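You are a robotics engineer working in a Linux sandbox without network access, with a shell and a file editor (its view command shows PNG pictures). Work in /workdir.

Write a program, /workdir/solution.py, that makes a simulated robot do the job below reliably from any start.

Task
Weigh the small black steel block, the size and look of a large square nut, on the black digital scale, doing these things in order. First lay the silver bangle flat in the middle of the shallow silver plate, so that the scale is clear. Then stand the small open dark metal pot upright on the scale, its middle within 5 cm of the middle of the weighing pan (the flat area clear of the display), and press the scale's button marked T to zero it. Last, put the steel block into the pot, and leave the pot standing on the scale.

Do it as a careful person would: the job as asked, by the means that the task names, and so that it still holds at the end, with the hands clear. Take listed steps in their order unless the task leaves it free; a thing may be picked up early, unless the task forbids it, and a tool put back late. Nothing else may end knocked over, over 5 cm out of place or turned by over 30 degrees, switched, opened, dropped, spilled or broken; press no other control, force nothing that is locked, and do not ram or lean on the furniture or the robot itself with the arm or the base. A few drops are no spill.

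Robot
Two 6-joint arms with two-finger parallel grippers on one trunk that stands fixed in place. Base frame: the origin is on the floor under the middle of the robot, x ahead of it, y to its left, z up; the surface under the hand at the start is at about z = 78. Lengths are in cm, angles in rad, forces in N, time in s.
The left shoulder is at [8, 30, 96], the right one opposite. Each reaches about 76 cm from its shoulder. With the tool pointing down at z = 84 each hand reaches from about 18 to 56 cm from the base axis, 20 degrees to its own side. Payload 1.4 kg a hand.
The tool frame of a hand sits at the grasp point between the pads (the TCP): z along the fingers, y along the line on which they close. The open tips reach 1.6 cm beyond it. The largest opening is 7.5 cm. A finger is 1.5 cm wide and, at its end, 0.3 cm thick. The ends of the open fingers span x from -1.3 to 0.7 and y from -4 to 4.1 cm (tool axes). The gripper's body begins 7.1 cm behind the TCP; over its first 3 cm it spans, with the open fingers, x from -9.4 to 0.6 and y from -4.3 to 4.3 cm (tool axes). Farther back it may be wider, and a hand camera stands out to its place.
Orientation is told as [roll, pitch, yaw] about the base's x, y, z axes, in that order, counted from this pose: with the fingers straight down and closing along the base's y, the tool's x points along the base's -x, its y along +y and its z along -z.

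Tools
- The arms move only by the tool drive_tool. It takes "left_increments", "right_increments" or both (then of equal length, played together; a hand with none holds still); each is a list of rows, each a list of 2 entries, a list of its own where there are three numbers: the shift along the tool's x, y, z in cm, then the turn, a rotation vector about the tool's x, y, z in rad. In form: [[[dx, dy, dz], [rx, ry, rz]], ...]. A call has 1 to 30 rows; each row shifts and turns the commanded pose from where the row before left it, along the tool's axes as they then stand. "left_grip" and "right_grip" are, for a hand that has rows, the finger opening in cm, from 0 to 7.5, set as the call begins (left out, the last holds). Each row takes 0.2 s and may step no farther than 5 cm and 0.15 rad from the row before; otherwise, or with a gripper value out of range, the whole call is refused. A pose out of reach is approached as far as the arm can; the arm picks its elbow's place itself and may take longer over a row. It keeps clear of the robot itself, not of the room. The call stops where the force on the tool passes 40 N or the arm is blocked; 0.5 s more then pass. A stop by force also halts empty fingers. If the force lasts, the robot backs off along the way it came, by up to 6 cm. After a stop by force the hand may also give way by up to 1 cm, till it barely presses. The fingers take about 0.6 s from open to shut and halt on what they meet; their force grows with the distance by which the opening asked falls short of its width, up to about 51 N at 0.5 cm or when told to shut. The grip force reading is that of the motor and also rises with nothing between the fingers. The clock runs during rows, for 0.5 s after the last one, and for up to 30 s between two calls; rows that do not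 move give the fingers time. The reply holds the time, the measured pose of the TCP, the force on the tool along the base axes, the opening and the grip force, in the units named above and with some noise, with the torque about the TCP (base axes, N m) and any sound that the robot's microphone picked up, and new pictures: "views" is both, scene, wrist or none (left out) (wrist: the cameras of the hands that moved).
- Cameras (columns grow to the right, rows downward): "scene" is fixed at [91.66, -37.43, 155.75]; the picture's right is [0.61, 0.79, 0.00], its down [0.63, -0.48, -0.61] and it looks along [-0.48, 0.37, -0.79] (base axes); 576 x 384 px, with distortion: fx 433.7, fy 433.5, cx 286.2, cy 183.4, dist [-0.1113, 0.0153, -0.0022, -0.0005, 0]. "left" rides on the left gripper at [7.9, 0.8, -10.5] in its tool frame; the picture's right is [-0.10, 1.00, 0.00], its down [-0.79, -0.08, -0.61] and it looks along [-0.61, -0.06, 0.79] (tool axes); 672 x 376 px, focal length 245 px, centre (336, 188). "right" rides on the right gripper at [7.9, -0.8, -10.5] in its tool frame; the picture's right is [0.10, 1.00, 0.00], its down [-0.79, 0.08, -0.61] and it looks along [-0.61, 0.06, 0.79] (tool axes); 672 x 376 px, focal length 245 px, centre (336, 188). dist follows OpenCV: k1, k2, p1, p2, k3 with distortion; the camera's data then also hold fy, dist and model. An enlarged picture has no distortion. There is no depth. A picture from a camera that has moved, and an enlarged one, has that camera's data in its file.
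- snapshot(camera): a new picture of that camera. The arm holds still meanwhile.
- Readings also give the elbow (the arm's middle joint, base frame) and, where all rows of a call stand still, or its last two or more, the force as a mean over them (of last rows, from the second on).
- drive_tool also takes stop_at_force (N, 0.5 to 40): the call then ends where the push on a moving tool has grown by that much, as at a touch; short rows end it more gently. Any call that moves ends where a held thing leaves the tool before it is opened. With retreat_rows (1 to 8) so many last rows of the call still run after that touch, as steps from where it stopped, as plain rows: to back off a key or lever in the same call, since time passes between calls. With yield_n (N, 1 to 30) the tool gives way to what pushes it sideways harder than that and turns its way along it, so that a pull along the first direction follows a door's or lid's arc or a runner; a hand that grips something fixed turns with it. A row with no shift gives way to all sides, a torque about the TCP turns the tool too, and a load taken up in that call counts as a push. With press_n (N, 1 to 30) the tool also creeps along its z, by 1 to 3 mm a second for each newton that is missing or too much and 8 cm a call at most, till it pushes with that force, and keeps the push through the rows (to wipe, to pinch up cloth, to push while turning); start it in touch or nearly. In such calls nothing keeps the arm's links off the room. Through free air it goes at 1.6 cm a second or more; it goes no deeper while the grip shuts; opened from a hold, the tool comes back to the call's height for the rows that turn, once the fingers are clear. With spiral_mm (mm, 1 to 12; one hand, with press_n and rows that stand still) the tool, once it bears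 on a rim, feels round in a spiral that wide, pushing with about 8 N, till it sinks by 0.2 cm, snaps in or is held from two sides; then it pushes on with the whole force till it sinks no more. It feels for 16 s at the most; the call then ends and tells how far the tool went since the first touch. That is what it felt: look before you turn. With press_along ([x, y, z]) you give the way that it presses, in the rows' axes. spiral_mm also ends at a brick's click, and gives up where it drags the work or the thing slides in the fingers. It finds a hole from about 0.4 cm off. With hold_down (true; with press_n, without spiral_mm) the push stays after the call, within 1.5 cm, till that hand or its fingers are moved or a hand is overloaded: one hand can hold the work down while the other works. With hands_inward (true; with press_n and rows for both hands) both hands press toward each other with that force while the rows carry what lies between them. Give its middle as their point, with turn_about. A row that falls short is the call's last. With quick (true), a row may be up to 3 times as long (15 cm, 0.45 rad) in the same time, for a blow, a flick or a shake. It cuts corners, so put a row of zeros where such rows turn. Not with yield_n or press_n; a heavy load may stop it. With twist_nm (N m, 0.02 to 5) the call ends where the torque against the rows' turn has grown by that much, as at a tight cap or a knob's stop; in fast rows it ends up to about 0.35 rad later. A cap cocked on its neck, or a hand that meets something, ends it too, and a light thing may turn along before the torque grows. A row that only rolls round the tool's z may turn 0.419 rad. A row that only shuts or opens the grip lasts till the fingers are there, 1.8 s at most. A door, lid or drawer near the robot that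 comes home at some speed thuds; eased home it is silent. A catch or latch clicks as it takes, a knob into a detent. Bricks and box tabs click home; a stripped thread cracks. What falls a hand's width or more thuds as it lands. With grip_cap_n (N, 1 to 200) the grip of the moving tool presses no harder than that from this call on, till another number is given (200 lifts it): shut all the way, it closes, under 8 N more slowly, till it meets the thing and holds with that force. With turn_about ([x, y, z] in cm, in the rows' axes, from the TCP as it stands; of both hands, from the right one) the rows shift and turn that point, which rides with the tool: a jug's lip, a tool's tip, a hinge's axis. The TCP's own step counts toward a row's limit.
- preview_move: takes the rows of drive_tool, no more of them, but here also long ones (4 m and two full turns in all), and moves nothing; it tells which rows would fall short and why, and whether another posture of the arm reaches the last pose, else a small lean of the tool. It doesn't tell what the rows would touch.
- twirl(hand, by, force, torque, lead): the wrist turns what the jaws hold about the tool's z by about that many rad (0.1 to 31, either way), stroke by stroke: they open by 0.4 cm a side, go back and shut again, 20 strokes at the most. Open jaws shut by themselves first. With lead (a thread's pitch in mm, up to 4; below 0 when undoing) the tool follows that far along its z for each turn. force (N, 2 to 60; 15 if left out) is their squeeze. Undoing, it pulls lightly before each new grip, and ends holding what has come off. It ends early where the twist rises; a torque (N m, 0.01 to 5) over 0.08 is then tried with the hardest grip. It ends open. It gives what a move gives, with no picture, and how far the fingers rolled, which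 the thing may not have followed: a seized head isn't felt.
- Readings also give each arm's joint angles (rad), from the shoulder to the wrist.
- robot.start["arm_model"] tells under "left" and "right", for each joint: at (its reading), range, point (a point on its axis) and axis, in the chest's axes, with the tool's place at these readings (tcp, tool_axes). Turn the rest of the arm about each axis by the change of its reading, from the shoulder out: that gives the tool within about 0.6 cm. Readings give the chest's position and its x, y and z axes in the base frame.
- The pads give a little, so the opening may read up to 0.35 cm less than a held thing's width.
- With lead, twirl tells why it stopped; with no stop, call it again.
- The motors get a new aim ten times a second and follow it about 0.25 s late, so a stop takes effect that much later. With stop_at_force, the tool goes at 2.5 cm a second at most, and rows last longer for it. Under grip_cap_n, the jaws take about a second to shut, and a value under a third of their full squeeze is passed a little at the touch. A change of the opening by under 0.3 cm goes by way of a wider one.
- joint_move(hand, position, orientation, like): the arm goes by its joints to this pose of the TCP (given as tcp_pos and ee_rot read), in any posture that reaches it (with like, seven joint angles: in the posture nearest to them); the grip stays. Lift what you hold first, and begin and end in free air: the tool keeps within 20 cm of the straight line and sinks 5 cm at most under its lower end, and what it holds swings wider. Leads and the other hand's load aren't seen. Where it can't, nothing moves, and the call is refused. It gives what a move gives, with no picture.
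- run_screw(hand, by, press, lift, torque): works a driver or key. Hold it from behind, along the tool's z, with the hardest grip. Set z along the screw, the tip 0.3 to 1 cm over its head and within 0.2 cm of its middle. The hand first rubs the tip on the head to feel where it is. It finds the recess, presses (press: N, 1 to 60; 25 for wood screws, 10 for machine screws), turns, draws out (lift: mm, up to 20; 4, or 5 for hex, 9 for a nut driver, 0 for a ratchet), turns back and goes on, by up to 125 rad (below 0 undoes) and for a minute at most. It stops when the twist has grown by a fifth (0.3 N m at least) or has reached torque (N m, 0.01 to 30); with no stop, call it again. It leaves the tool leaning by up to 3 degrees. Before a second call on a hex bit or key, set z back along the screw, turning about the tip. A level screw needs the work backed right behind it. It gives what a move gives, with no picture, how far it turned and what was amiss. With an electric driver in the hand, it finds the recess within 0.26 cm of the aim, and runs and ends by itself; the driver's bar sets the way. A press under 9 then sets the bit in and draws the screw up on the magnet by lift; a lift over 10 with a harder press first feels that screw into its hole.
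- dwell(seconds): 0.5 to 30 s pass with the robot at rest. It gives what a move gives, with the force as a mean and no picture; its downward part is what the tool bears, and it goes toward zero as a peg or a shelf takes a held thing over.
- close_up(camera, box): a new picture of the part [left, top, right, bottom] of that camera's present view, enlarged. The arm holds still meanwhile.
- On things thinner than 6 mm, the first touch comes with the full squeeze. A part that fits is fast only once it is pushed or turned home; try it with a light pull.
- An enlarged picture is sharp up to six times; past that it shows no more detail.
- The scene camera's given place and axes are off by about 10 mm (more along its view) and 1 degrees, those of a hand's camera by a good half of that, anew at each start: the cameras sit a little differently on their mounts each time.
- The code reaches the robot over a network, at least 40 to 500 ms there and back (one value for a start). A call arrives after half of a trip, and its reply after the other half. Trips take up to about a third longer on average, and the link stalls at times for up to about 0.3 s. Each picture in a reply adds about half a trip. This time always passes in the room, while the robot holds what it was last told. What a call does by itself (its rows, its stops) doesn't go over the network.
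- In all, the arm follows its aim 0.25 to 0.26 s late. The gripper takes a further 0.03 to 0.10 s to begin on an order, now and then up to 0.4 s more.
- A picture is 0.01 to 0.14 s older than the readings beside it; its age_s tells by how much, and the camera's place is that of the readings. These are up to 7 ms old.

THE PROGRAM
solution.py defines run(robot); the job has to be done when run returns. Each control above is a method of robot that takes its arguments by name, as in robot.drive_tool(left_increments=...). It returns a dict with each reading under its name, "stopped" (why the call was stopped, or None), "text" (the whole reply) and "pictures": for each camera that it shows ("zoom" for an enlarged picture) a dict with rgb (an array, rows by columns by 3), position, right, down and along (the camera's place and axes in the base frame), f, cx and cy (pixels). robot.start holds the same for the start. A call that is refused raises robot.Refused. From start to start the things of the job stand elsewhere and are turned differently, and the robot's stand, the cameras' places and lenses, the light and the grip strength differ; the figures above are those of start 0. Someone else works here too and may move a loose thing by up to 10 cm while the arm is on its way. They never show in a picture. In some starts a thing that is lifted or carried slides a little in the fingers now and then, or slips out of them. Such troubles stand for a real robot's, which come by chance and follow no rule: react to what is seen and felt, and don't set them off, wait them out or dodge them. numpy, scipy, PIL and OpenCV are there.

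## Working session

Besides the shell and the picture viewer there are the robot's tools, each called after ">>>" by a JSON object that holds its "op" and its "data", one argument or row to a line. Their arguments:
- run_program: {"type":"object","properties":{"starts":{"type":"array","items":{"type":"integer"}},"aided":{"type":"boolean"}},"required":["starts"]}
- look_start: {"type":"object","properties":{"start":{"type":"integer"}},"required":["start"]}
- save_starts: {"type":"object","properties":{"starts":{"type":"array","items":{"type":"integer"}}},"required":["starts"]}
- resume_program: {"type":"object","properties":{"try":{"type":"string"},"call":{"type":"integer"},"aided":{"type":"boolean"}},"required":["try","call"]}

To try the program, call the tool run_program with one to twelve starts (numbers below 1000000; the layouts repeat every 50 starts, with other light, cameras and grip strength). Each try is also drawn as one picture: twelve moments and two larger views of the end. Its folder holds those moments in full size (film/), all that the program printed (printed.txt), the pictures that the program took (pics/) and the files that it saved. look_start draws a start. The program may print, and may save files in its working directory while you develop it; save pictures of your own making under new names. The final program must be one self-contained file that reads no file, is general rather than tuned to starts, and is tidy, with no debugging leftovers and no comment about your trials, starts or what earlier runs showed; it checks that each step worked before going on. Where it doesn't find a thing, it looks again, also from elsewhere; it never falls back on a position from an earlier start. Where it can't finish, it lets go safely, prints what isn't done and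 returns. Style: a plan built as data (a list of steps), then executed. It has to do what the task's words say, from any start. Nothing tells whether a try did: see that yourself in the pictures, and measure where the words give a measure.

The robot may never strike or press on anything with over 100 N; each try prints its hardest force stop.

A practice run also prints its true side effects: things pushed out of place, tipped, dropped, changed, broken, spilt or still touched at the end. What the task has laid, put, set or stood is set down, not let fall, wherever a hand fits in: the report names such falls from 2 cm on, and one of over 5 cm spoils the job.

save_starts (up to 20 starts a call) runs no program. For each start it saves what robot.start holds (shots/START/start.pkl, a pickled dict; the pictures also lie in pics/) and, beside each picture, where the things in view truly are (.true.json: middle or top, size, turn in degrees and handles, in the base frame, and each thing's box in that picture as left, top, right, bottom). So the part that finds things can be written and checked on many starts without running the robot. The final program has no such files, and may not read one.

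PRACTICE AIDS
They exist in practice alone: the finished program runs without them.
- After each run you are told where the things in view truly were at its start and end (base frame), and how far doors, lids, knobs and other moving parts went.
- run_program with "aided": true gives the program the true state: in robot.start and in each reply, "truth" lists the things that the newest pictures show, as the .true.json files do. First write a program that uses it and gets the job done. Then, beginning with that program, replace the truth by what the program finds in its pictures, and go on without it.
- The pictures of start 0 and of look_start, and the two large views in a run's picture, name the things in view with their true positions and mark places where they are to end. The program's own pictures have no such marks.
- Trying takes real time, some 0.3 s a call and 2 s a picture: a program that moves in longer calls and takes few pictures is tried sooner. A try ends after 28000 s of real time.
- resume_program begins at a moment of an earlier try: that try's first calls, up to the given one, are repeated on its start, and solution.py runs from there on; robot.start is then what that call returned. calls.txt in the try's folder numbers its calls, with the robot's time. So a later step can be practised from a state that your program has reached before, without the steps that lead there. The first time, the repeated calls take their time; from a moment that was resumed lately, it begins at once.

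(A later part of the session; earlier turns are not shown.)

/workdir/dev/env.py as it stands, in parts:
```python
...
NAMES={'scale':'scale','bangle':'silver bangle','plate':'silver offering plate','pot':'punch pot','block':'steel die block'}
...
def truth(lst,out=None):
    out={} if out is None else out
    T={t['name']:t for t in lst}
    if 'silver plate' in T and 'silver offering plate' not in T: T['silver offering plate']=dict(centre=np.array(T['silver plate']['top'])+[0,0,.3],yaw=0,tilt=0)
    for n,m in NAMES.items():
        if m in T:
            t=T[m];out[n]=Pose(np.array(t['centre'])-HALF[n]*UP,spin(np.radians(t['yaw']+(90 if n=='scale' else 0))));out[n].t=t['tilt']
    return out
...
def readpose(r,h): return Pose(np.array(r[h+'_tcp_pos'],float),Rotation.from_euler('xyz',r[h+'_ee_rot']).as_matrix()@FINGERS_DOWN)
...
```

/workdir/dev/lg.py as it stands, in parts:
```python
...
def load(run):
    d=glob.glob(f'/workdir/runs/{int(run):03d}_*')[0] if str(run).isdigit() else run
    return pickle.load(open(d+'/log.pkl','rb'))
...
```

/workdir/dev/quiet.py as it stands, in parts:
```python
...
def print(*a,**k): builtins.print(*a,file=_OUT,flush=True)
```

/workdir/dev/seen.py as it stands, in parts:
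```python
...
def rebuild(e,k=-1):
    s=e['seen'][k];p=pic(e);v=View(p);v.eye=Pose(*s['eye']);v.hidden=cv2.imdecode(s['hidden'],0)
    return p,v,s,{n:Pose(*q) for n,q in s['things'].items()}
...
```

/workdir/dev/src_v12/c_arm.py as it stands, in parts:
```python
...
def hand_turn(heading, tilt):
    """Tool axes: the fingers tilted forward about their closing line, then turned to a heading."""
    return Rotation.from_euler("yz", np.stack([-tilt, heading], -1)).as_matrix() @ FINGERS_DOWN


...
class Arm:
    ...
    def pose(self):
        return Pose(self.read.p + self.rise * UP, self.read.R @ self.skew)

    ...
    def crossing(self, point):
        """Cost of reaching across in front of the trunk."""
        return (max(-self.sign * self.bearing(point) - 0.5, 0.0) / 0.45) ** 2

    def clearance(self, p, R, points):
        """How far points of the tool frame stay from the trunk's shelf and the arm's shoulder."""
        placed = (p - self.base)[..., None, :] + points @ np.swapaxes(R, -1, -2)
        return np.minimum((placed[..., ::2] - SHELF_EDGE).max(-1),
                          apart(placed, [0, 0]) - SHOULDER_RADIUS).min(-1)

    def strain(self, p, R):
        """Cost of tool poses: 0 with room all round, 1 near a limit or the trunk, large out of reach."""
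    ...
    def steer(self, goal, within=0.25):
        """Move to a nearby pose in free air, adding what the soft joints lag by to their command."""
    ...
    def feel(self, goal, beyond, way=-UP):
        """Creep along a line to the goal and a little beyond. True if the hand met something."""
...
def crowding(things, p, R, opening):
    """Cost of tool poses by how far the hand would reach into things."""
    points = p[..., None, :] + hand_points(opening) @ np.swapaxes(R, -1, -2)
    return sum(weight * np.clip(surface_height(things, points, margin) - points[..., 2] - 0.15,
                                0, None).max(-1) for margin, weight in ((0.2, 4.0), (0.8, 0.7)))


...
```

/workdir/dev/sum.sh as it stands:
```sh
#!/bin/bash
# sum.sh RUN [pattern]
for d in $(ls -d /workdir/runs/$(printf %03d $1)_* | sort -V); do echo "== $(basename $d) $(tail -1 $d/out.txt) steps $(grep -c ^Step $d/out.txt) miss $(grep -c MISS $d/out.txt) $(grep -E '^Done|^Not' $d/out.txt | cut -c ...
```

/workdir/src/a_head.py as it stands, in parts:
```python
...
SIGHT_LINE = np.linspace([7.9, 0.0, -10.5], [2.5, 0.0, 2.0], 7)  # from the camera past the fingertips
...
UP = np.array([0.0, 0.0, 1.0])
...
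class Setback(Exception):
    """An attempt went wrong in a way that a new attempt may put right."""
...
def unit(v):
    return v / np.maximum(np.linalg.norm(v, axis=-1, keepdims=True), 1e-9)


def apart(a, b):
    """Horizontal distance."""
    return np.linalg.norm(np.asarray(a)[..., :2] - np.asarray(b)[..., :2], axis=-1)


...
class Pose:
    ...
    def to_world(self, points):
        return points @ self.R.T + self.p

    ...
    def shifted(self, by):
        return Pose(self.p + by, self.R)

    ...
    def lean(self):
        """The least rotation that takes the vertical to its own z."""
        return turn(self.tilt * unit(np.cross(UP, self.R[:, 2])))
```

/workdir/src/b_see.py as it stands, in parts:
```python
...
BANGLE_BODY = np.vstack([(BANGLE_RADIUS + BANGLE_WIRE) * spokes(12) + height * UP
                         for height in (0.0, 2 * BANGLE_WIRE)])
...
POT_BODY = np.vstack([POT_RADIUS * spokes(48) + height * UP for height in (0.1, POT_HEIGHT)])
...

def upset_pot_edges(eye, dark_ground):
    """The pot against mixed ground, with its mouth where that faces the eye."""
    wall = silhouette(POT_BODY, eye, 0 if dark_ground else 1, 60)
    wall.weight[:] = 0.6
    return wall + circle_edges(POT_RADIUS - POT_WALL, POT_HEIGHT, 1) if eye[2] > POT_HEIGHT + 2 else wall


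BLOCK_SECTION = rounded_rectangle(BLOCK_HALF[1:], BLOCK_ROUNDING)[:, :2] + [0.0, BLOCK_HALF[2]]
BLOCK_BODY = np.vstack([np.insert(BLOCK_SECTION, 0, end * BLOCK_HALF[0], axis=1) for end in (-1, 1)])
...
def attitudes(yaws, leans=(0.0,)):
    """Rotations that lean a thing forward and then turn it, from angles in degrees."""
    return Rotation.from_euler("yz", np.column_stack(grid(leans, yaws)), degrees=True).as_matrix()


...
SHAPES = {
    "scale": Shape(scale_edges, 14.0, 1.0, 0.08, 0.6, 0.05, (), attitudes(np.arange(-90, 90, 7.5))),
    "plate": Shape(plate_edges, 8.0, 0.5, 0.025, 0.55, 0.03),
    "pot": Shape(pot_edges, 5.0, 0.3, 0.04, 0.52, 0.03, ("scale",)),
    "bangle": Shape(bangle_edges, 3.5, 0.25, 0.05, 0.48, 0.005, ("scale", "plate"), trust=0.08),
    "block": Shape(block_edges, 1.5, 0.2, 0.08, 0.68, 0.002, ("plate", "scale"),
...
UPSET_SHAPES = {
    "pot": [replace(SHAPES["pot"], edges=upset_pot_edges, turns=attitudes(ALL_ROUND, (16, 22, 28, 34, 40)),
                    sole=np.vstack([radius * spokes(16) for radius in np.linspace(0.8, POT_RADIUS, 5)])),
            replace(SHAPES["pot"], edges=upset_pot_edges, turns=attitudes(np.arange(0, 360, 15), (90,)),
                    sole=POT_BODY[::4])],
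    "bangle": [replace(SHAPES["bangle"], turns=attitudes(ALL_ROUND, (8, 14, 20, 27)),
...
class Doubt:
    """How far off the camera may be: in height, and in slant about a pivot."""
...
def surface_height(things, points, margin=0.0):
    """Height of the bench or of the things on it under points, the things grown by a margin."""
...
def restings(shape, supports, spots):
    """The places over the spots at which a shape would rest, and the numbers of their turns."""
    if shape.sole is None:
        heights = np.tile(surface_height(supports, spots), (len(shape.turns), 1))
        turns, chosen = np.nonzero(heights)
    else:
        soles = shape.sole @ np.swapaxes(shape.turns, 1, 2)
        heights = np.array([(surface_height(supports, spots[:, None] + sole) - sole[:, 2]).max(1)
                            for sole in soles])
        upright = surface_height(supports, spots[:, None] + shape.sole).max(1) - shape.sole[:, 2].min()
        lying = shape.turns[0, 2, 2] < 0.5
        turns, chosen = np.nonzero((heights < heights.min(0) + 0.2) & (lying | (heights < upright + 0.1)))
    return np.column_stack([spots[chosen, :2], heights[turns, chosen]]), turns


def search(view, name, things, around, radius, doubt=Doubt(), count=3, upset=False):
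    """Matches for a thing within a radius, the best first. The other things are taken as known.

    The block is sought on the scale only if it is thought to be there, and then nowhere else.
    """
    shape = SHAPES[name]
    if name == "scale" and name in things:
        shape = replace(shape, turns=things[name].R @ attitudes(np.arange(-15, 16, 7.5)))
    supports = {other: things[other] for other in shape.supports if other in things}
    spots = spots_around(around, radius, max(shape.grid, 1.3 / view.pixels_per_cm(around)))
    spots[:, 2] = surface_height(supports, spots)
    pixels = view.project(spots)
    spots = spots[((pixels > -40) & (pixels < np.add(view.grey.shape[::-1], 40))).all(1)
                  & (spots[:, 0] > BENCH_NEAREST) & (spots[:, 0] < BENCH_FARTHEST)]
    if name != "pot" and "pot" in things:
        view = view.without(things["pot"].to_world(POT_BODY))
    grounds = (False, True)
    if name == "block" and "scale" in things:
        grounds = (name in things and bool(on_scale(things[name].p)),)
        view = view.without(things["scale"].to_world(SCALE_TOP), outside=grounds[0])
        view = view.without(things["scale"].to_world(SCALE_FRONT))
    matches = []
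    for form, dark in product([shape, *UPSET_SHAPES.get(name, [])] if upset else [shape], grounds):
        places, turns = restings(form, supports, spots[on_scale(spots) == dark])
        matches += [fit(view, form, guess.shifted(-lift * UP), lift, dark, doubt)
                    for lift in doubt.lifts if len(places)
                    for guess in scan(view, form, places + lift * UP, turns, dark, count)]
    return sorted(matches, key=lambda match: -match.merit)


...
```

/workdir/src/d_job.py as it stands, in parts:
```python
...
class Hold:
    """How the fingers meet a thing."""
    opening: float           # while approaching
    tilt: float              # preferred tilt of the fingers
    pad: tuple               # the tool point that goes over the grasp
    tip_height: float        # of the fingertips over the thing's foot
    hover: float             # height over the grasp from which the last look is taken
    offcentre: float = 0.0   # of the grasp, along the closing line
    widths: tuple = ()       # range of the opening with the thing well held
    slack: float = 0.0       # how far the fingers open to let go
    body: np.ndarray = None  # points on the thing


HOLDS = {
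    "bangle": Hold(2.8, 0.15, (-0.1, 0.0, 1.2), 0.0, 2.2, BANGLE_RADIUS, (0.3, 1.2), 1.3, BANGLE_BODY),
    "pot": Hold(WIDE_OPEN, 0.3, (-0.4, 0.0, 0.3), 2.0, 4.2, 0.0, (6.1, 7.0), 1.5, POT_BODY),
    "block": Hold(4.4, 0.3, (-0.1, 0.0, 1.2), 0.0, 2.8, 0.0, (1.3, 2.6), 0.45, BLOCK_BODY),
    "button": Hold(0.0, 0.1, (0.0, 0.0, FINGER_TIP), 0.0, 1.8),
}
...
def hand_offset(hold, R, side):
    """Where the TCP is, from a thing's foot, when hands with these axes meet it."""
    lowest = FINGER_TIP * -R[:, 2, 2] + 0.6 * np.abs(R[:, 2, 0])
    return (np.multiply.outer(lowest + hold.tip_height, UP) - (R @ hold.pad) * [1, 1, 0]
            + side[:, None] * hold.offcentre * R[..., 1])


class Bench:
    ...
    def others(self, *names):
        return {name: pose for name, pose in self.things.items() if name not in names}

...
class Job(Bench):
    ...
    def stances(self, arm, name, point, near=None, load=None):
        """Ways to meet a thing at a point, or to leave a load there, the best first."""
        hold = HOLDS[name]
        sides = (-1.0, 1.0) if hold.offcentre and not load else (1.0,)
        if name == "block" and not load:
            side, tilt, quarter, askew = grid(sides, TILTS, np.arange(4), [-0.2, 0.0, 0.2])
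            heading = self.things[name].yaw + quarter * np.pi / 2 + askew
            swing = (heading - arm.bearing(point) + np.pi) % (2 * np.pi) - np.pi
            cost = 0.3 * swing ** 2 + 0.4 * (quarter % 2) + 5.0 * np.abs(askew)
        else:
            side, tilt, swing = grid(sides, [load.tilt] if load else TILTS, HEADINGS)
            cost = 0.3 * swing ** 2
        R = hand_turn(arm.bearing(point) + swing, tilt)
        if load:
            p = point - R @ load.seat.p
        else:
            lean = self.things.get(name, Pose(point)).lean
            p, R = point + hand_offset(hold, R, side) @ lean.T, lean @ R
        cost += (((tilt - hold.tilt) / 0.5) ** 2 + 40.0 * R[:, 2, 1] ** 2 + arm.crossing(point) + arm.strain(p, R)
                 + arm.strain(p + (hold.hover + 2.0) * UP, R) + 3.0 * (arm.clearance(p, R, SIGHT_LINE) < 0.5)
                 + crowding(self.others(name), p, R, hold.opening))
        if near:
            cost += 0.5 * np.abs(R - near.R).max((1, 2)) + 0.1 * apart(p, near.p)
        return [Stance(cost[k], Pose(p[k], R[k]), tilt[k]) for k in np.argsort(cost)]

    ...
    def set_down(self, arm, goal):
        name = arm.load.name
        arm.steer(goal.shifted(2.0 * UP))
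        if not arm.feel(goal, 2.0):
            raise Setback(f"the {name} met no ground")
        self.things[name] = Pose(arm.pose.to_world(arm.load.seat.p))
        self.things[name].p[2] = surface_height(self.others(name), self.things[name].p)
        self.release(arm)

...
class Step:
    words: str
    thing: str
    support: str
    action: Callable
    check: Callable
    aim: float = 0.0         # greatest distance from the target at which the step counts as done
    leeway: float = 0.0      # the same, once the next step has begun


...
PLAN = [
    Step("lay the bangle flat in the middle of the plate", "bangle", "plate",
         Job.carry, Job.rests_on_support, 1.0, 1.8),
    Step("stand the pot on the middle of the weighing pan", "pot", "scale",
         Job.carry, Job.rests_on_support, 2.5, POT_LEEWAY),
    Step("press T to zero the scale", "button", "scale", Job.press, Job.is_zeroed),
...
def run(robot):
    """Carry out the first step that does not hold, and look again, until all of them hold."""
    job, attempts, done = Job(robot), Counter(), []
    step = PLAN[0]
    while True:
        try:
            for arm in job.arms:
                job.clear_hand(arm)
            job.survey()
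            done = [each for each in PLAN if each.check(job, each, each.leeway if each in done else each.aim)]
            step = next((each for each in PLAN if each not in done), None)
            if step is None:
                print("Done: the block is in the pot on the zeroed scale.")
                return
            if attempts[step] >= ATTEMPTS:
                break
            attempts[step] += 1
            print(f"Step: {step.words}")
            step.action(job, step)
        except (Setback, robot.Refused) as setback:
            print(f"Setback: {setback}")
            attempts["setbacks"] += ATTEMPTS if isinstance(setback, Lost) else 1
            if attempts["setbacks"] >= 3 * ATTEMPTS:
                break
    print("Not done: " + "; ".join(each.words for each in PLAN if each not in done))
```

```bash
cd /workdir; dev/sum.sh 15 DROPPED 30 | grep -v "injected" | cut -c1-120; sed -n '/DROPPED bangle/,$p' runs/015_start103/out.txt | grep -E "bangle|feel|grip|true|Setb" | cut -c1-130 | head -60
```

```text
== 015_start100 calls 472 time 905.4 steps 9 miss 7 Done: the block is in the pot on the zeroed scale.
DROPPED bangle 0.57 at [53.8   3.3  79.08] tilt 24 scale-local [6.05 9.72 1.08]
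Setback: the bangle does not keep its place
Setback: the bangle does not keep its place
DROPPED pot 1.41 at [ 51.2  -17.5   79.05] tilt 24 scale-local [  4.01 -10.67   1.05]
DROPPED block 9.26 at [45.7  6.6 78. ] tilt 180 scale-local [-1.43 13.17  0.  ]
== 015_start101 calls 534 time 969.1 steps 11 miss 2 Done: the block is in the pot on the zeroed scale.
DROPPED bangle 2.48 at [61.7  10.2  79.08] tilt 23 scale-local [ 4.91 11.25  1.08]
DROPPED pot 0.45 at [ 58.   -10.4   79.15] tilt 29 scale-local [  0.44 -10.69   1.15]
Setback: the right arm cannot get there
Setback: the right arm cannot get there
Setback: the fingers landed on the pot
DROPPED block 10.90 at [58.2 14.5 78. ] tilt 180 scale-local [ 1.44 15.4   0.  ]
== 015_start103 calls 308 time 520.3 steps 6 miss 4 Not done: lay the bangle flat in the middle of the plate; st
DROPPED bangle 1.84 at [ 56.2  -10.6   79.08] tilt 22 scale-local [ 8.35 10.29  1.08]
Setback: the left arm cannot get there
Setback: the left arm cannot get there
== 015_start104 calls 476 time 822.5 steps 9 miss 11 Done: the block is in the pot on the zeroed scale.
DROPPED bangle 0.98 at [55.7   7.1  78.98] tilt 11 scale-local [ 9.13 16.59  0.98]
Setback: the bangle does not keep its place
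DROPPED pot 0.98 at [ 49.3  -20.1   79.05] tilt 27 scale-local [  2.65 -11.87   1.05]
Setback: the right arm cannot get there
DROPPED block 7.65 at [45.9 -2.5 79.8] tilt 0 scale-local [-1.12  7.31  1.8 ]
== 015_start106 calls 400 time 726.4 steps 7 miss 6 Done: the block is in the pot on the zeroed scale.
DROPPED bangle 2.69 at [55.7  14.7  79.08] tilt 23 scale-local [ 3.89 20.21  1.08]
DROPPED pot 0.62 at [ 50.9  -15.7   79.05] tilt 26 scale-local [  1.66 -10.52   1.05]
DROPPED block 9.25 at [43.9  0.1 79.8] tilt 0 scale-local [-6.05  5.25  1.8 ]
== 015_start108 calls 451 time 774.5 steps 7 miss 36 Done: the block is in the pot on the zeroed scale.
DROPPED bangle 2.69 at [52.3   8.   79.48] tilt 15 scale-local [ 5.95 21.58  1.48]
DROPPED pot 2.40 at [ 50.7  -24.1   78.95] tilt 23 scale-local [  2.88 -11.75   0.95]
DROPPED block 8.47 at [42.8 -2.  78.2] tilt 90 scale-local [-3.68 10.9   0.2 ]
== 015_start110 calls 631 time 1181.1 steps 10 miss 30 Done: the block is in the pot on the zeroed scale.
DROPPED bangle 0.75 at [53.9  12.8  78.98] tilt 11 scale-local [ 7.06 27.7   0.98]
DROPPED pot 0.68 at [ 45.3  -24.2   79.15] tilt 28 scale-local [ -1.42 -11.5    1.15]
Setback: the scale does not keep its place
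Setback: the scale does not keep its place
Setback: the right arm stays short of its goal
DROPPED block 6.83 at [45.1 -9.8 79.8] tilt 0 scale-local [-1.63  5.04  1.8 ]
== 015_start113 calls 366 time 664.9 steps 7 miss 11 Done: the block is in the pot on the zeroed scale.
DROPPED bangle 2.06 at [35.9   4.9  79.08] tilt 25 scale-local [ 1.79 10.44  1.08]
DROPPED pot 2.11 at [ 36.3  -16.2   78.95] tilt 22 scale-local [  3.02 -11.24   0.95]
DROPPED block 8.69 at [32.9  1.2 79.8] tilt 0 scale-local [-0.42  6.64  1.8 ]
== 015_start114 calls 379 time 557.5 steps 7 miss 8 Done: the block is in the pot on the zeroed scale.
DROPPED bangle 2.85 at [44.6  23.9  79.18] tilt 14 scale-local [ 4.15 23.73  1.18]
DROPPED pot 1.82 at [ 41.5  -11.    78.95] tilt 23 scale-local [  1.73 -11.9    0.95]
DROPPED block 6.44 at [40.   5.7 80. ] tilt 90 scale-local [0.12 5.61 2.  ]
== 015_start118 calls 380 time 574.9 steps 7 miss 7 Done: the block is in the pot on the zeroed scale.
DROPPED bangle 0.70 at [51.8  28.7  78.98] tilt 11 scale-local [ 8.81 29.82  0.98]
DROPPED pot 2.18 at [54.9  -4.1  78.95] tilt 23 scale-local [13.69 -5.99  0.95]
DROPPED block 9.19 at [45.6 10.3 78. ] tilt 0 scale-local [ 4.27 10.96  0.  ]
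DROPPED bangle 1.84 at [ 56.2  -10.6   79.08] tilt 22 scale-local [ 8.35 10.29  1.08]
Setback: injected slip
  [56] zoom   bangle m0.66 v1.00 n0.38 err [ 0.03 -0.6   0.1 ]  UP 22 1s 
  [56] zoom   bangle m0.66 v1.00 n0.38 err [ 0.03 -0.6   0.1 ]  UP 22 2s 
Step: lay the bangle flat in the middle of the plate
  [62] left   bangle m0.70 v1.00 n0.55 err [ 0.19 -0.64 -0.14] lift -0.00 slant [ 0. -0.] UP 25 2s 
  [62] left   bangle m0.70 v1.00 n0.55 err [ 0.19 -0.64 -0.14] lift -0.00 slant [ 0. -0.] UP 25 6s 
  [66] left   bangle m0.63 v1.00 n0.59 err [ 1.1  -1.15 -0.34] lift -0.00 slant [ 0. -0.] UP 25 2s 
  [66] left   bangle m0.63 v1.00 n0.59 err [ 1.1  -1.15 -0.34] lift -0.00 slant [ 0. -0.] UP 25 6s 
  [81] feel True [ 0.32 -0.17  0.48] rise -0.57
   true bangle [ 56.2  -10.6   79.08] -> [ 57.   -11.4   79.28] tilt 17
  [82] grip left 0.64 tilt 62 r 65
  [83] left   bangle m0.96 v0.76 n0.84 err [ 7.94 -8.28  0.05] lift -0.00 slant [ 0. -0.] UP 16 1s 
   true plate [66.8  3.2 78. ] -> [67.1  3.1 78. ] tilt 0
  [115] feel True [ 0.41 -0.17 -0.63] rise 0.01
  [122] zoom   bangle m0.09 v1.00 n0.08 err [12.45 -6.24  0.62]   MISS
  [123] scene  bangle m0.64 v1.00 n0.33 err [-0.01 -0.19  0.12]   
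  [124] zoom   bangle m0.76 v1.00 n0.00 err [-0.05 -0.14  0.12]   
Step: lay the bangle flat in the middle of the plate
  [130] left   bangle m0.63 v1.00 n0.17 err [ 0.   -0.15  0.12] lift 0.13 slant [-0. -0.]  
  [130] left   bangle m0.63 v1.00 n0.30 err [ 0.01 -0.15  0.12] lift 0.13 slant [-0. -0.]  
  [133] left   bangle m0.56 v1.00 n0.29 err [0.07 0.17 0.12] lift -0.08 slant [-0. -0.]  
  [133] left   bangle m0.59 v1.00 n0.32 err [-0.03  0.22  0.12] lift -0.04 slant [-0. -0.]  
  [147] feel True [ 0.29 -0.18  0.  ] rise -0.05
   true bangle [56.4   6.8  77.88] -> [55.9   7.   77.98] tilt 1
  [148] grip left 0.58 tilt 49 r 55
  [149] left   bangle m0.47 v0.88 n0.00 err [-0.34  0.54  0.02] lift -0.02 slant [ 0. -0.]  MISS
  [176] feel True [ 0.53 -0.18  0.35] rise 0.04
  [183] zoom   bangle m0.86 v1.00 n0.00 err [ 0.05 -0.03  0.12]   
Step: lay the bangle flat in the middle of the plate
  [189] left   bangle m0.53 v1.00 n0.00 err [ 0.24 -0.15  0.12] lift 0.07 slant [-0.1 -0. ]  
  [189] left   bangle m0.59 v1.00 n0.00 err [ 0.78 -0.45  0.12] lift -0.06 slant [0. 0.]  
  [196] left   bangle m0.56 v1.00 n0.00 err [ 0.77 -0.08  0.12] lift 0.09 slant [-0. -0.]  
  [196] left   bangle m0.56 v1.00 n0.00 err [ 0.77 -0.08  0.12] lift 0.09 slant [-0. -0.]  
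Setback: the left arm cannot get there
  [211] zoom   bangle m0.87 v1.00 n0.43 err [ 0.04 -0.04  0.12]  UP 0 1s 
Step: lay the bangle flat in the middle of the plate
  [217] left   bangle m0.52 v1.00 n0.30 err [ 0.18 -0.15  0.12] lift 0.08 slant [-0.1 -0.1] UP 0 1s 
  [217] left   bangle m0.60 v1.00 n0.42 err [ 0.72 -0.44  0.12] lift -0.04 slant [0. 0.] UP 0 4s 
  [222] left   bangle m0.44 v1.00 n0.31 err [0.48 0.27 0.12] lift 0.02 slant [0. 0.] UP 0 1s MISS
  [222] left   bangle m0.56 v1.00 n0.24 err [0.77 0.09 0.12] lift 0.09 slant [-0. -0.] UP 0 4s 
  [225] left   bangle m0.59 v1.00 n0.32 err [ 0.93 -0.38  0.12] lift 0.02 slant [-0.  0.] UP 0 1s 
  [225] left   bangle m0.59 v1.00 n0.22 err [ 0.93 -0.38  0.12] lift 0.02 slant [-0.  0.] UP 0 4s 
Setback: the left arm cannot get there
  [240] zoom   bangle m0.87 v1.00 n0.43 err [ 0.04 -0.03  0.12]  UP 0 1s 
Step: lay the bangle flat in the middle of the plate
  [246] left   bangle m0.53 v1.00 n0.31 err [ 0.14 -0.06  0.12] lift 0.10 slant [-0.1 -0. ] UP 0 1s 
  [246] left   bangle m0.59 v1.00 n0.24 err [ 0.75 -0.42  0.12] lift -0.06 slant [0. 0.] UP 0 4s 
  [252] left   bangle m0.55 v1.00 n0.29 err [ 0.8  -0.01  0.12] lift 0.08 slant [-0. -0.] UP 0 1s 
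  [252] left   bangle m0.44 v1.00 n0.24 err [0.43 0.22 0.12] lift 0.03 slant [-0.  0.] UP 0 3s MISS
  [255] left   bangle m0.59 v1.00 n0.19 err [ 0.94 -0.38  0.12] lift -0.02 slant [0. 0.] UP 0 1s 
  [255] left   bangle m0.51 v1.00 n0.19 err [0.4  0.03 0.12] lift 0.09 slant [-0. -0.] UP 0 3s 
  [261] left   bangle m0.52 v1.00 n0.28 err [ 0.9  -0.38  0.12] lift 0.10 slant [-0. -0.] UP 0 1s 
  [261] left   bangle m0.52 v1.00 n0.28 err [ 0.9  -0.38  0.12] lift 0.10 slant [-0. -0.] UP 0 4s 
  [274] feel True [ 0.37 -0.14  0.23] rise -0.04
   true bangle [68.4   2.2  78.38] -> [69.    1.8  78.48] tilt 1
   true plate [67.   3.1 78. ] -> [67.7  2.7 78. ] tilt 0
  [275] grip left 0.56 tilt 49 r 68
  [276] left   bangle m0.52 v0.73 n0.41 err [-0.46  0.14  0.02] lift 0.13 slant [ 0. -0.] UP 0 0s 
  [299] feel True [ 0.56 -0.23  0.44] rise 0.00
```

```bash
cd /workdir && cat > dev/bias.py <<'E'
from env import *
import re
for d in sorted(glob.glob('runs/012_*')+glob.glob('runs/011_*')):
    o=open(d+'/out.txt').read().split('Step: ')[1];L=load(d)
    f=re.findall(r'\[(\d+)\] feel (\w+) \[(.*?)\]',o);g=re.search(r'grip (\w+) \S+ tilt (\d+)',o)
    if len(f)<2: continue
    i=int(f[1][0]);h=g[1];base=np.array([6,30 if h=='left' else -30,0])
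    def T(k):
        out={}
        for e in L[:k+1]: truth(e['reply'].get('truth') or [],out)
        return out
    P=T(i)['plate'].p;u=unit((P-base)*[1,1,0]);v=np.cross(UP,u)
    B=lambda k:np.array([(T(k)['bangle'].p-P)@u,(T(k)['bangle'].p-P)@v,T(k)['bangle'].t])
    H=lambda k:(readpose(L[k]['state'],h).p-readpose(L[i]['state'],h).p)@u
    e=re.findall(r'plate .*?err \[(.*?)\]',o)[0];e=np.array(e.split(),float)
    print(d[5:],'r%.0f'%apart(P,base),'t',g[2],'plate err %.2f'%(e@u),'feel %.2f'%(np.array(f[1][2].split(),float)@u),'hand',np.array([H(i-k) for k in(8,5,3,1)]),'b',B(i-5),B(i),B(i+1)[:1],B(i+5)[:2])
E
python3 dev/bias.py
```

```text
011_start11 r56 t 26 plate err 0.50 feel 0.84 hand [-0.86 -0.5  -0.3   0.01] b [0.02 0.41 5.  ] [0.53 0.41 4.  ] [0.53] [0.53 0.41]
011_start12 r39 t 9 plate err 0.05 feel 0.02 hand [ 0.08 -0.03 -0.03  0.  ] b [-0.11 -0.09  1.  ] [-0.11 -0.09  1.  ] [0.01] [-0.09  0.11]
011_start14 r39 t 10 plate err 0.13 feel -0.04 hand [0.06 0.07 0.   0.  ] b [0.2 0.2 0. ] [0.1 0.2 0. ] [0.1] [ 0.1 -0.1]
011_start15 r50 t 16 plate err 0.16 feel 0.06 hand [-0.09 -0.01  0.    0.  ] b [ 0.11 -0.08  2.  ] [ 0.21 -0.07  2.  ] [0.11] [ 0.11 -0.08]
011_start16 r44 t 34 plate err 0.17 feel 0.76 hand [-0.8  -0.66 -0.4   0.  ] b [0.07 0.21 3.  ] [0.77 0.23 0.  ] [0.79] [0.79 0.13]
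011_start17 r64 t 41 plate err 0.16 feel 0.22 hand [-0.17 -0.13 -0.02  0.16] b [-0.03  0.1   2.  ] [0.07 0.13 2.  ] [0.07] [0.07 0.13]
011_start18 r47 t 11 plate err 0.25 feel 0.14 hand [ 0.11 -0.13 -0.04  0.11] b [0.11 0.09 1.  ] [0.31 0.08 1.  ] [0.31] [0.31 0.08]
011_start19 r55 t 25 plate err 0.04 feel 0.37 hand [-0.4  -0.29 -0.16  0.02] b [-0.31  0.29  2.  ] [0.09 0.3  2.  ] [-0.01] [-0.01  0.3 ]
011_start4 r55 t 28 plate err 0.20 feel 0.68 hand [-0.58 -0.41 -0.28 -0.01] b [0.09 0.03 3.  ] [0.5  0.07 2.  ] [0.5] [0.5  0.07]
011_start5 r36 t 9 plate err 0.13 feel 0.06 hand [ 0.22 -0.02 -0.    0.  ] b [ 0.19 -0.21  1.  ] [ 0.19 -0.11  1.  ] [0.19] [ 0.19 -0.11]
011_start7 r40 t 9 plate err 0.03 feel 0.09 hand [-0.05 -0.1  -0.01 -0.01] b [-0.02 -0.1   1.  ] [ 0.1  -0.02  1.  ] [0.1] [ 0.1  -0.02]
012_start50 r59 t 35 plate err 0.37 feel 0.50 hand [-0.47 -0.59 -0.38 -0.01] b [-0.02  0.1   2.  ] [0.59 0.11 1.  ] [0.63] [ 0.53 -0.11]
012_start51 r60 t 33 plate err 0.09 feel 0.64 hand [-0.68 -0.55 -0.2  -0.01] b [0. 0. 1.] [0.6  0.03 2.  ] [0.6] [0.6  0.03]
012_start52 r39 t 10 plate err 0.15 feel 0.15 hand [-0.16 -0.04  0.   -0.  ] b [0.1  0.01 1.  ] [0.1  0.01 2.  ] [0.1] [0.1  0.01]
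012_start53 r66 t 47 plate err 0.42 feel 0.53 hand [-0.48 -0.32 -0.08 -0.01] b [0.54 0.02 2.  ] [0.85 0.05 4.  ] [0.89] [ 0.67 -0.03]
012_start54 r55 t 28 plate err 0.16 feel 0.64 hand [-0.7  -0.54 -0.16 -0.01] b [-0.03  0.09  2.  ] [ 0.54 -0.02  0.  ] [0.57] [0.57 0.2 ]
012_start55 r36 t 9 plate err 0.11 feel 0.02 hand [-0.02 -0.02  0.   -0.01] b [0.01 0.1  1.  ] [0.11 0.09 0.  ] [0.1] [ 0.1  -0.01]
012_start56 r52 t 28 plate err 0.04 feel 0.43 hand [-0.29 -0.34 -0.22 -0.01] b [0.28 0.14 0.  ] [0.58 0.18 1.  ] [0.58] [0.58 0.18]
012_start57 r40 t 10 plate err 0.14 feel 0.09 hand [-0.1  -0.06 -0.03 -0.  ] b [0.12 0.08 1.  ] [0.12 0.08 0.  ] [0.13] [0.13 0.18]
012_start58 r50 t 34 plate err 0.20 feel 0.49 hand [-0.42 -0.5  -0.27 -0.01] b [0.04 0.22 3.  ] [0.57 0.18 4.  ] [0.67] [0.57 0.18]
012_start59 r49 t 42 plate err -0.00 feel 0.48 hand [-0.42 -0.43 -0.19 -0.  ] b [0.08 0.12 1.  ] [0.59 0.1  1.  ] [0.71] [0.61 0.  ]
012_start60 r51 t 33 plate err 0.22 feel 0.35 hand [-0.21 -0.3  -0.28  0.  ] b [0.07 0.12 3.  ] [0.48 0.12 4.  ] [0.48] [0.48 0.12]
012_start62 r39 t 9 plate err 0.17 feel 0.05 hand [-0.04 -0.02 -0.01  0.01] b [-0.1   0.01  1.  ] [-0.1   0.01  1.  ] [-0.01] [-0.11 -0.19]
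```

```bash
cd /workdir && sed -n '/DROPPED pot/,/Step: press/p' runs/015_start110/out.txt | grep -vE "zoom +(plate|bangle|block|scale)" | cut -c1-125 | uniq -w 22 | head -64
```

```text
DROPPED pot 0.68 at [ 45.3  -24.2   79.15] tilt 28 scale-local [ -1.42 -11.5    1.15]
Setback: injected slip
  [172] zoom   pot    m0.86 v1.00 n0.58 err [-0.26  0.42  0.81]  UP 28 1s 
Step: stand the pot on the middle of the weighing pan
  [179] right  pot    m0.82 v1.00 n0.65 err [ 0.07 -0.09 -0.42] lift -0.00 slant [ 0. -0.] UP 24 5s 
  [183] right  pot    m0.79 v1.00 n0.58 err [ 0.06  0.73 -0.06] lift -0.00 slant [-0. -0.] UP 24 5s 
  [203] feel False [-0.02 -0.08  0.03] rise -0.50
  [204] grip right 6.51 tilt 42 r 39
  [205] right  pot    m0.51 v0.64 n0.45 err [-0.51 -0.38 -0.03] lift -0.00 slant [ 0. -0.] UP 23 1s MISS
  [211] right  scale  m0.72 v0.36 n0.42 err [0.11 0.89 0.  ] lift 0.03 slant [-0.  -0.5]  
  [215] right  scale  m0.58 v0.31 n0.50 err [-0.02  0.97  0.  ] lift -0.09 slant [ 0.4 -0.3]  MISS
  [220] right  scale  m0.71 v0.37 n0.36 err [0.22 0.73 0.  ] lift 0.14 slant [-0.3 -0.1]  
  [224] right  scale  m0.56 v0.31 n0.49 err [0.02 0.98 0.  ] lift -0.20 slant [ 0.6 -0.1]  MISS
Setback: the scale does not keep its place
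  [243] feel True [0.14 0.03 0.66] rise -0.67
   true pot [ 45.5  -24.1   79.55] -> [ 45.3  -24.6   78.95] tilt 24
  [249] zoom   pot    m0.74 v1.00 n0.59 err [-0.65 -0.37  0.25]  UP 23 1s 
Step: stand the pot on the middle of the weighing pan
  [256] right  pot    m0.66 v1.00 n0.54 err [-0.21  0.47 -0.64] lift -0.00 slant [-0.  0.] UP 24 6s 
  [260] right  pot    m0.77 v1.00 n0.58 err [-0.17  0.45 -0.31] lift -0.00 slant [-0. -0.] UP 20 6s 
  [280] feel False [-0.04 -0.    0.04] rise -0.67
  [281] grip right 6.56 tilt 38 r 39
  [282] right  pot    m0.41 v0.59 n0.41 err [ 0.79 -0.79  0.12] lift -0.00 slant [0. 0.] UP 22 1s MISS
  [288] right  scale  m0.77 v0.38 n0.47 err [0.13 0.97 0.  ] lift -0.09 slant [0.  0.1]  
  [292] right  scale  m0.60 v0.33 n0.47 err [-0.01  0.98  0.  ] lift -0.11 slant [ 0.7 -0.1]  MISS
  [297] right  scale  m0.75 v0.39 n0.43 err [0.2  0.75 0.  ] lift 0.07 slant [ 0.  -0.1]  
  [301] right  scale  m0.59 v0.32 n0.50 err [0.02 0.96 0.  ] lift -0.17 slant [0.7 0.1]  MISS
Setback: the scale does not keep its place
  [318] feel True [0.23 0.05 1.1 ] rise -0.65
   true pot [ 45.5  -24.7   79.45] -> [ 45.3  -25.2   78.85] tilt 20
  [324] zoom   pot    m0.78 v1.00 n0.52 err [-0.5  -0.36  0.36]  UP 20 1s 
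Step: stand the pot on the middle of the weighing pan
  [331] right  pot    m0.62 v1.00 n0.59 err [ 0.16  0.85 -1.06] lift -0.00 slant [-0. -0.] UP 21 5s 
  [335] right  pot    m0.73 v0.99 n0.58 err [-0.13  0.45 -0.26] lift -0.00 slant [-0. -0.] UP 17 5s 
  [356] feel False [-0.04  0.01 -0.18] rise -0.65
  [357] grip right 6.55 tilt 35 r 39
  [358] right  pot    m0.48 v0.61 n0.45 err [ 0.43 -0.97 -0.03] lift -0.00 slant [0. 0.] UP 16 1s MISS
  [364] right  scale  m0.77 v0.37 n0.56 err [0.06 0.96 0.  ] lift -0.25 slant [0.9 0. ]  
  [368] right  scale  m0.57 v0.31 n0.53 err [-0.02  1.01  0.  ] lift -0.01 slant [0.4 0.1]  MISS
  [373] right  scale  m0.57 v0.31 n0.52 err [0.13 0.6  0.  ] lift 0.06 slant [ 0.2 -0.1]  MISS
Setback: the right arm stays short of its goal
  [383] feel True [-3.63 -3.13  8.27] rise -0.40
  [388] zoom   pot    m0.66 v1.00 n0.42 err [1.94 1.11 3.29]  UP 90 1s 
Step: stand the pot on the middle of the weighing pan
  [395] right  pot    m0.68 v1.00 n0.55 err [0.37 0.01 0.05] lift -0.01 slant [0.4 0.7] UP 0 4s 
  [398] right  pot    m0.70 v1.00 n0.53 err [0.3  0.11 0.05] lift 0.03 slant [0.2 0.1] UP 0 4s 
  [402] right  pot    m0.67 v1.00 n0.37 err [0.2  0.2  0.05] lift 0.12 slant [-0.2 -0.1] UP 0 4s 
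  [423] feel False [ 0.02 -0.01 -0.06] rise -0.54
  [424] grip right 6.45 tilt 19 r 35
  [425] right  pot    m0.71 v0.55 n0.36 err [ 0.16  0.26 -0.05] lift 0.01 slant [-0.4 -0.2] UP 0 1s 
  [431] right  scale  m0.73 v0.36 n0.53 err [0.07 0.9  0.  ] lift -0.02 slant [-0.4 -0.6]  
  [435] right  scale  m0.65 v0.35 n0.49 err [0.03 0.93 0.  ] lift -0.05 slant [0.4 0.1]  
  [450] feel True [0.13 0.08 0.21] rise -0.48
  [456] zoom   pot    m0.94 v1.00 n0.36 err [-0.57 -1.23  0.05]   
Step: press T to zero the scale
```

```bash
cd /workdir && python3 - <<'E'
def rep(a,b):
    global s
    assert s.count(a)==1,(s.count(a),a);s=s.replace(a,b)
p='src/b_see.py';s=open(p).read()
rep('''POT_RADIUS, 5)])),
            replace(SHAPES["pot"], edges=upset_pot_edges, turns=attitudes(np.arange(0, 360, 15), (90,)),
                    sole=POT_BODY[::4])],''','''POT_RADIUS, 5)]))],''')
rep('''        upright = surface_height(supports, spots[:, None] + shape.sole).max(1) - shape.sole[:, 2].min()
        lying = shape.turns[0, 2, 2] < 0.5
        turns, chosen = np.nonzero((heights < heights.min(0) + 0.2) & (lying | (heights < upright + 0.1)))
''','''        level = surface_height(supports, spots[:, None] + shape.sole).max(1)
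        turns, chosen = np.nonzero(heights < np.minimum(heights.min(0) + 0.2, level + 0.1))
''')
rep('''    return sorted(matches, key=lambda match: -match.merit)
''','''    return sorted((match for match in matches if apart(match.pose.p, around) < radius + 2.0),
                  key=lambda match: -match.merit)
''')
rep('''attitudes(np.arange(-90, 90, 7.5))),''','''attitudes(np.arange(-90, 90, 7.5)), 0.12),''')
open(p,'w').write(s)
E
cat > dev/t_lean.py <<'E'
from env import *
import env
from multiprocessing import Pool
from seen import rundir,rebuild
def one(d):
    L=load(d);out=[];T=None
    for i,e in enumerate(L):
        for t in e['reply'].get('truth') or []:
            if t['name']==NAMES['pot']: T=t
        ks=[k for k,s in enumerate(e.get('seen',[])) if s['name']=='pot' and s['radius']<30]
        if not ks or T['tilt']<12 or len(out)>=5: continue
        p,v,s,things=rebuild(e,ks[0]);row=[]
        if apart(T['centre'],s['around'])>4.5: continue
        for ed in (upset_pot_edges,pot_edges):
            UPSET_SHAPES['pot'][0].edges=ed
            m=search(v,'pot',things,s['around'],s['radius'],Doubt(*s['doubt']),upset=True)[0]
            row+=[m.merit,np.degrees(m.pose.tilt)-T['tilt'],*(m.pose.to_world(2.75*UP)-T['centre'])]
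        out.append((d[5:],i,list(e['reply']['pictures'])[0],s['radius'],row))
    return out
R=sum(Pool(6).map(one,sorted(glob.glob('runs/015_*'))),[])
for c,f in (('zoom',lambda r:r[2]=='zoom'),('hand',lambda r:r[2]!='zoom' and r[3]>2),('between',lambda r:r[3]==2)):
    A=np.array([r[4] for r in R if f(r)]);print(c,len(A),'merit mean',A[:,[0,5]].mean(0),'min',A[:,[0,5]].min(0),'tilt rms',np.sqrt((A[:,[1,6]]**2).mean(0)),'pos rms',np.sqrt((A[:,[2,3,4,7,8,9]]**2).mean(0)))
E
nproc; OMP_NUM_THREADS=1 python3 dev/t_lean.py
```

```text
2
zoom 12 merit mean [0.75 0.83] min [0.6  0.71] tilt rms [6.78 1.37] pos rms [0.47 0.83 0.41 0.44 0.86 0.23]
hand 23 merit mean [0.74 0.72] min [0.56 0.47] tilt rms [3.18 3.18] pos rms [0.25 0.72 0.51 0.23 0.82 0.58]
between 7 merit mean [0.58 0.61] min [0.46 0.46] tilt rms [5.41 4.05] pos rms [0.26 0.96 0.25 0.35 0.95 0.25]
```

```bash
cd /workdir && python3 - <<'E'
def rep(a,b):
    global s
    assert s.count(a)==1,(s.count(a),a);s=s.replace(a,b)
p='src/b_see.py';s=open(p).read()
rep(s[s.index('def upset_pot_edges'):s.index('BLOCK_SECTION = ')],'')
rep('edges=upset_pot_edges, ','')
open(p,'w').write(s)
p='src/d_job.py';s=open(p).read()
rep('''            p, R = point + hand_offset(hold, R, side) @ lean.T, lean @ R
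        cost += (((tilt - hold.tilt) / 0.5) ** 2 + 40.0 * R[:, 2, 1] ** 2 + arm.crossing(point) + arm.strain(p, R)
                 + arm.strain(p + (hold.hover + 2.0) * UP, R) + 3.0 * (arm.clearance(p, R, SIGHT_LINE) < 0.5)
                 + crowding(self.others(name), p, R, hold.opening))
''','''            p, R = point + hand_offset(hold, R, side) @ lean.T, lean @ R
        forward, sideways = np.arctan2(-R[:, 2, 0], -R[:, 2, 2]), R[:, 2, 1]
        cost += (((forward - hold.tilt) / 0.5) ** 2 + (sideways / 0.16) ** 2 + arm.crossing(point)
                 + arm.strain(p, R) + arm.strain(p + (hold.hover + 2.0) * UP, R)
                 + 3.0 * (arm.clearance(p, R, SIGHT_LINE) < 0.5)
                 + crowding(self.others(name), p, R, hold.opening))
''')
rep('''        name = arm.load.name
        arm.steer(goal.shifted(2.0 * UP))
        if not arm.feel(goal, 2.0):
            raise Setback(f"the {name} met no ground")
''','''        """Lower the load till it rests, once more if the hand drifts on the way, and let go."""
        name, drift = arm.load.name, np.zeros(3)
        for _ in range(2):
            arm.steer(goal.shifted(2.0 * UP - drift))
            if not arm.feel(goal.shifted(-drift), 2.0):
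                raise Setback(f"the {name} met no ground")
            drift = (arm.pose.p - goal.p) * [1, 1, 0]
            if np.linalg.norm(drift) < HOLDS[name].drift:
                break
''')
rep('''    body: np.ndarray = None  # points on the thing
''','''    body: np.ndarray = None  # points on the thing
    drift: float = 1.5       # how far from the goal it may be set down
''')
rep('''1.3, BANGLE_BODY),''','''1.3, BANGLE_BODY, 0.5),''')
rep('''            done = [each for each in PLAN if each.check(job, each, each.leeway if each in done else each.aim)]
''','''            done = [each for each in PLAN
                    if each.check(job, each, each.leeway if each in done or attempts[each] > 1 else each.aim)]
''')
rep("# the same, once the next step has begun","# the same, once it has counted as done or was done over")
open(p,'w').write(s)
E
python3 - <<'E'
import sys;sys.path.insert(0,'/workdir/dev')
from env import *
R=hand_turn(np.array([0.3,1.]),np.array([0.2,.7]));print(np.arctan2(-R[:,2,0],-R[:,2,2]))
E
cd /workdir; python3 dev/t_log.py 2>&1 | tail -12; dev/build.sh dev
```

```text
[0.2 0.7]
```

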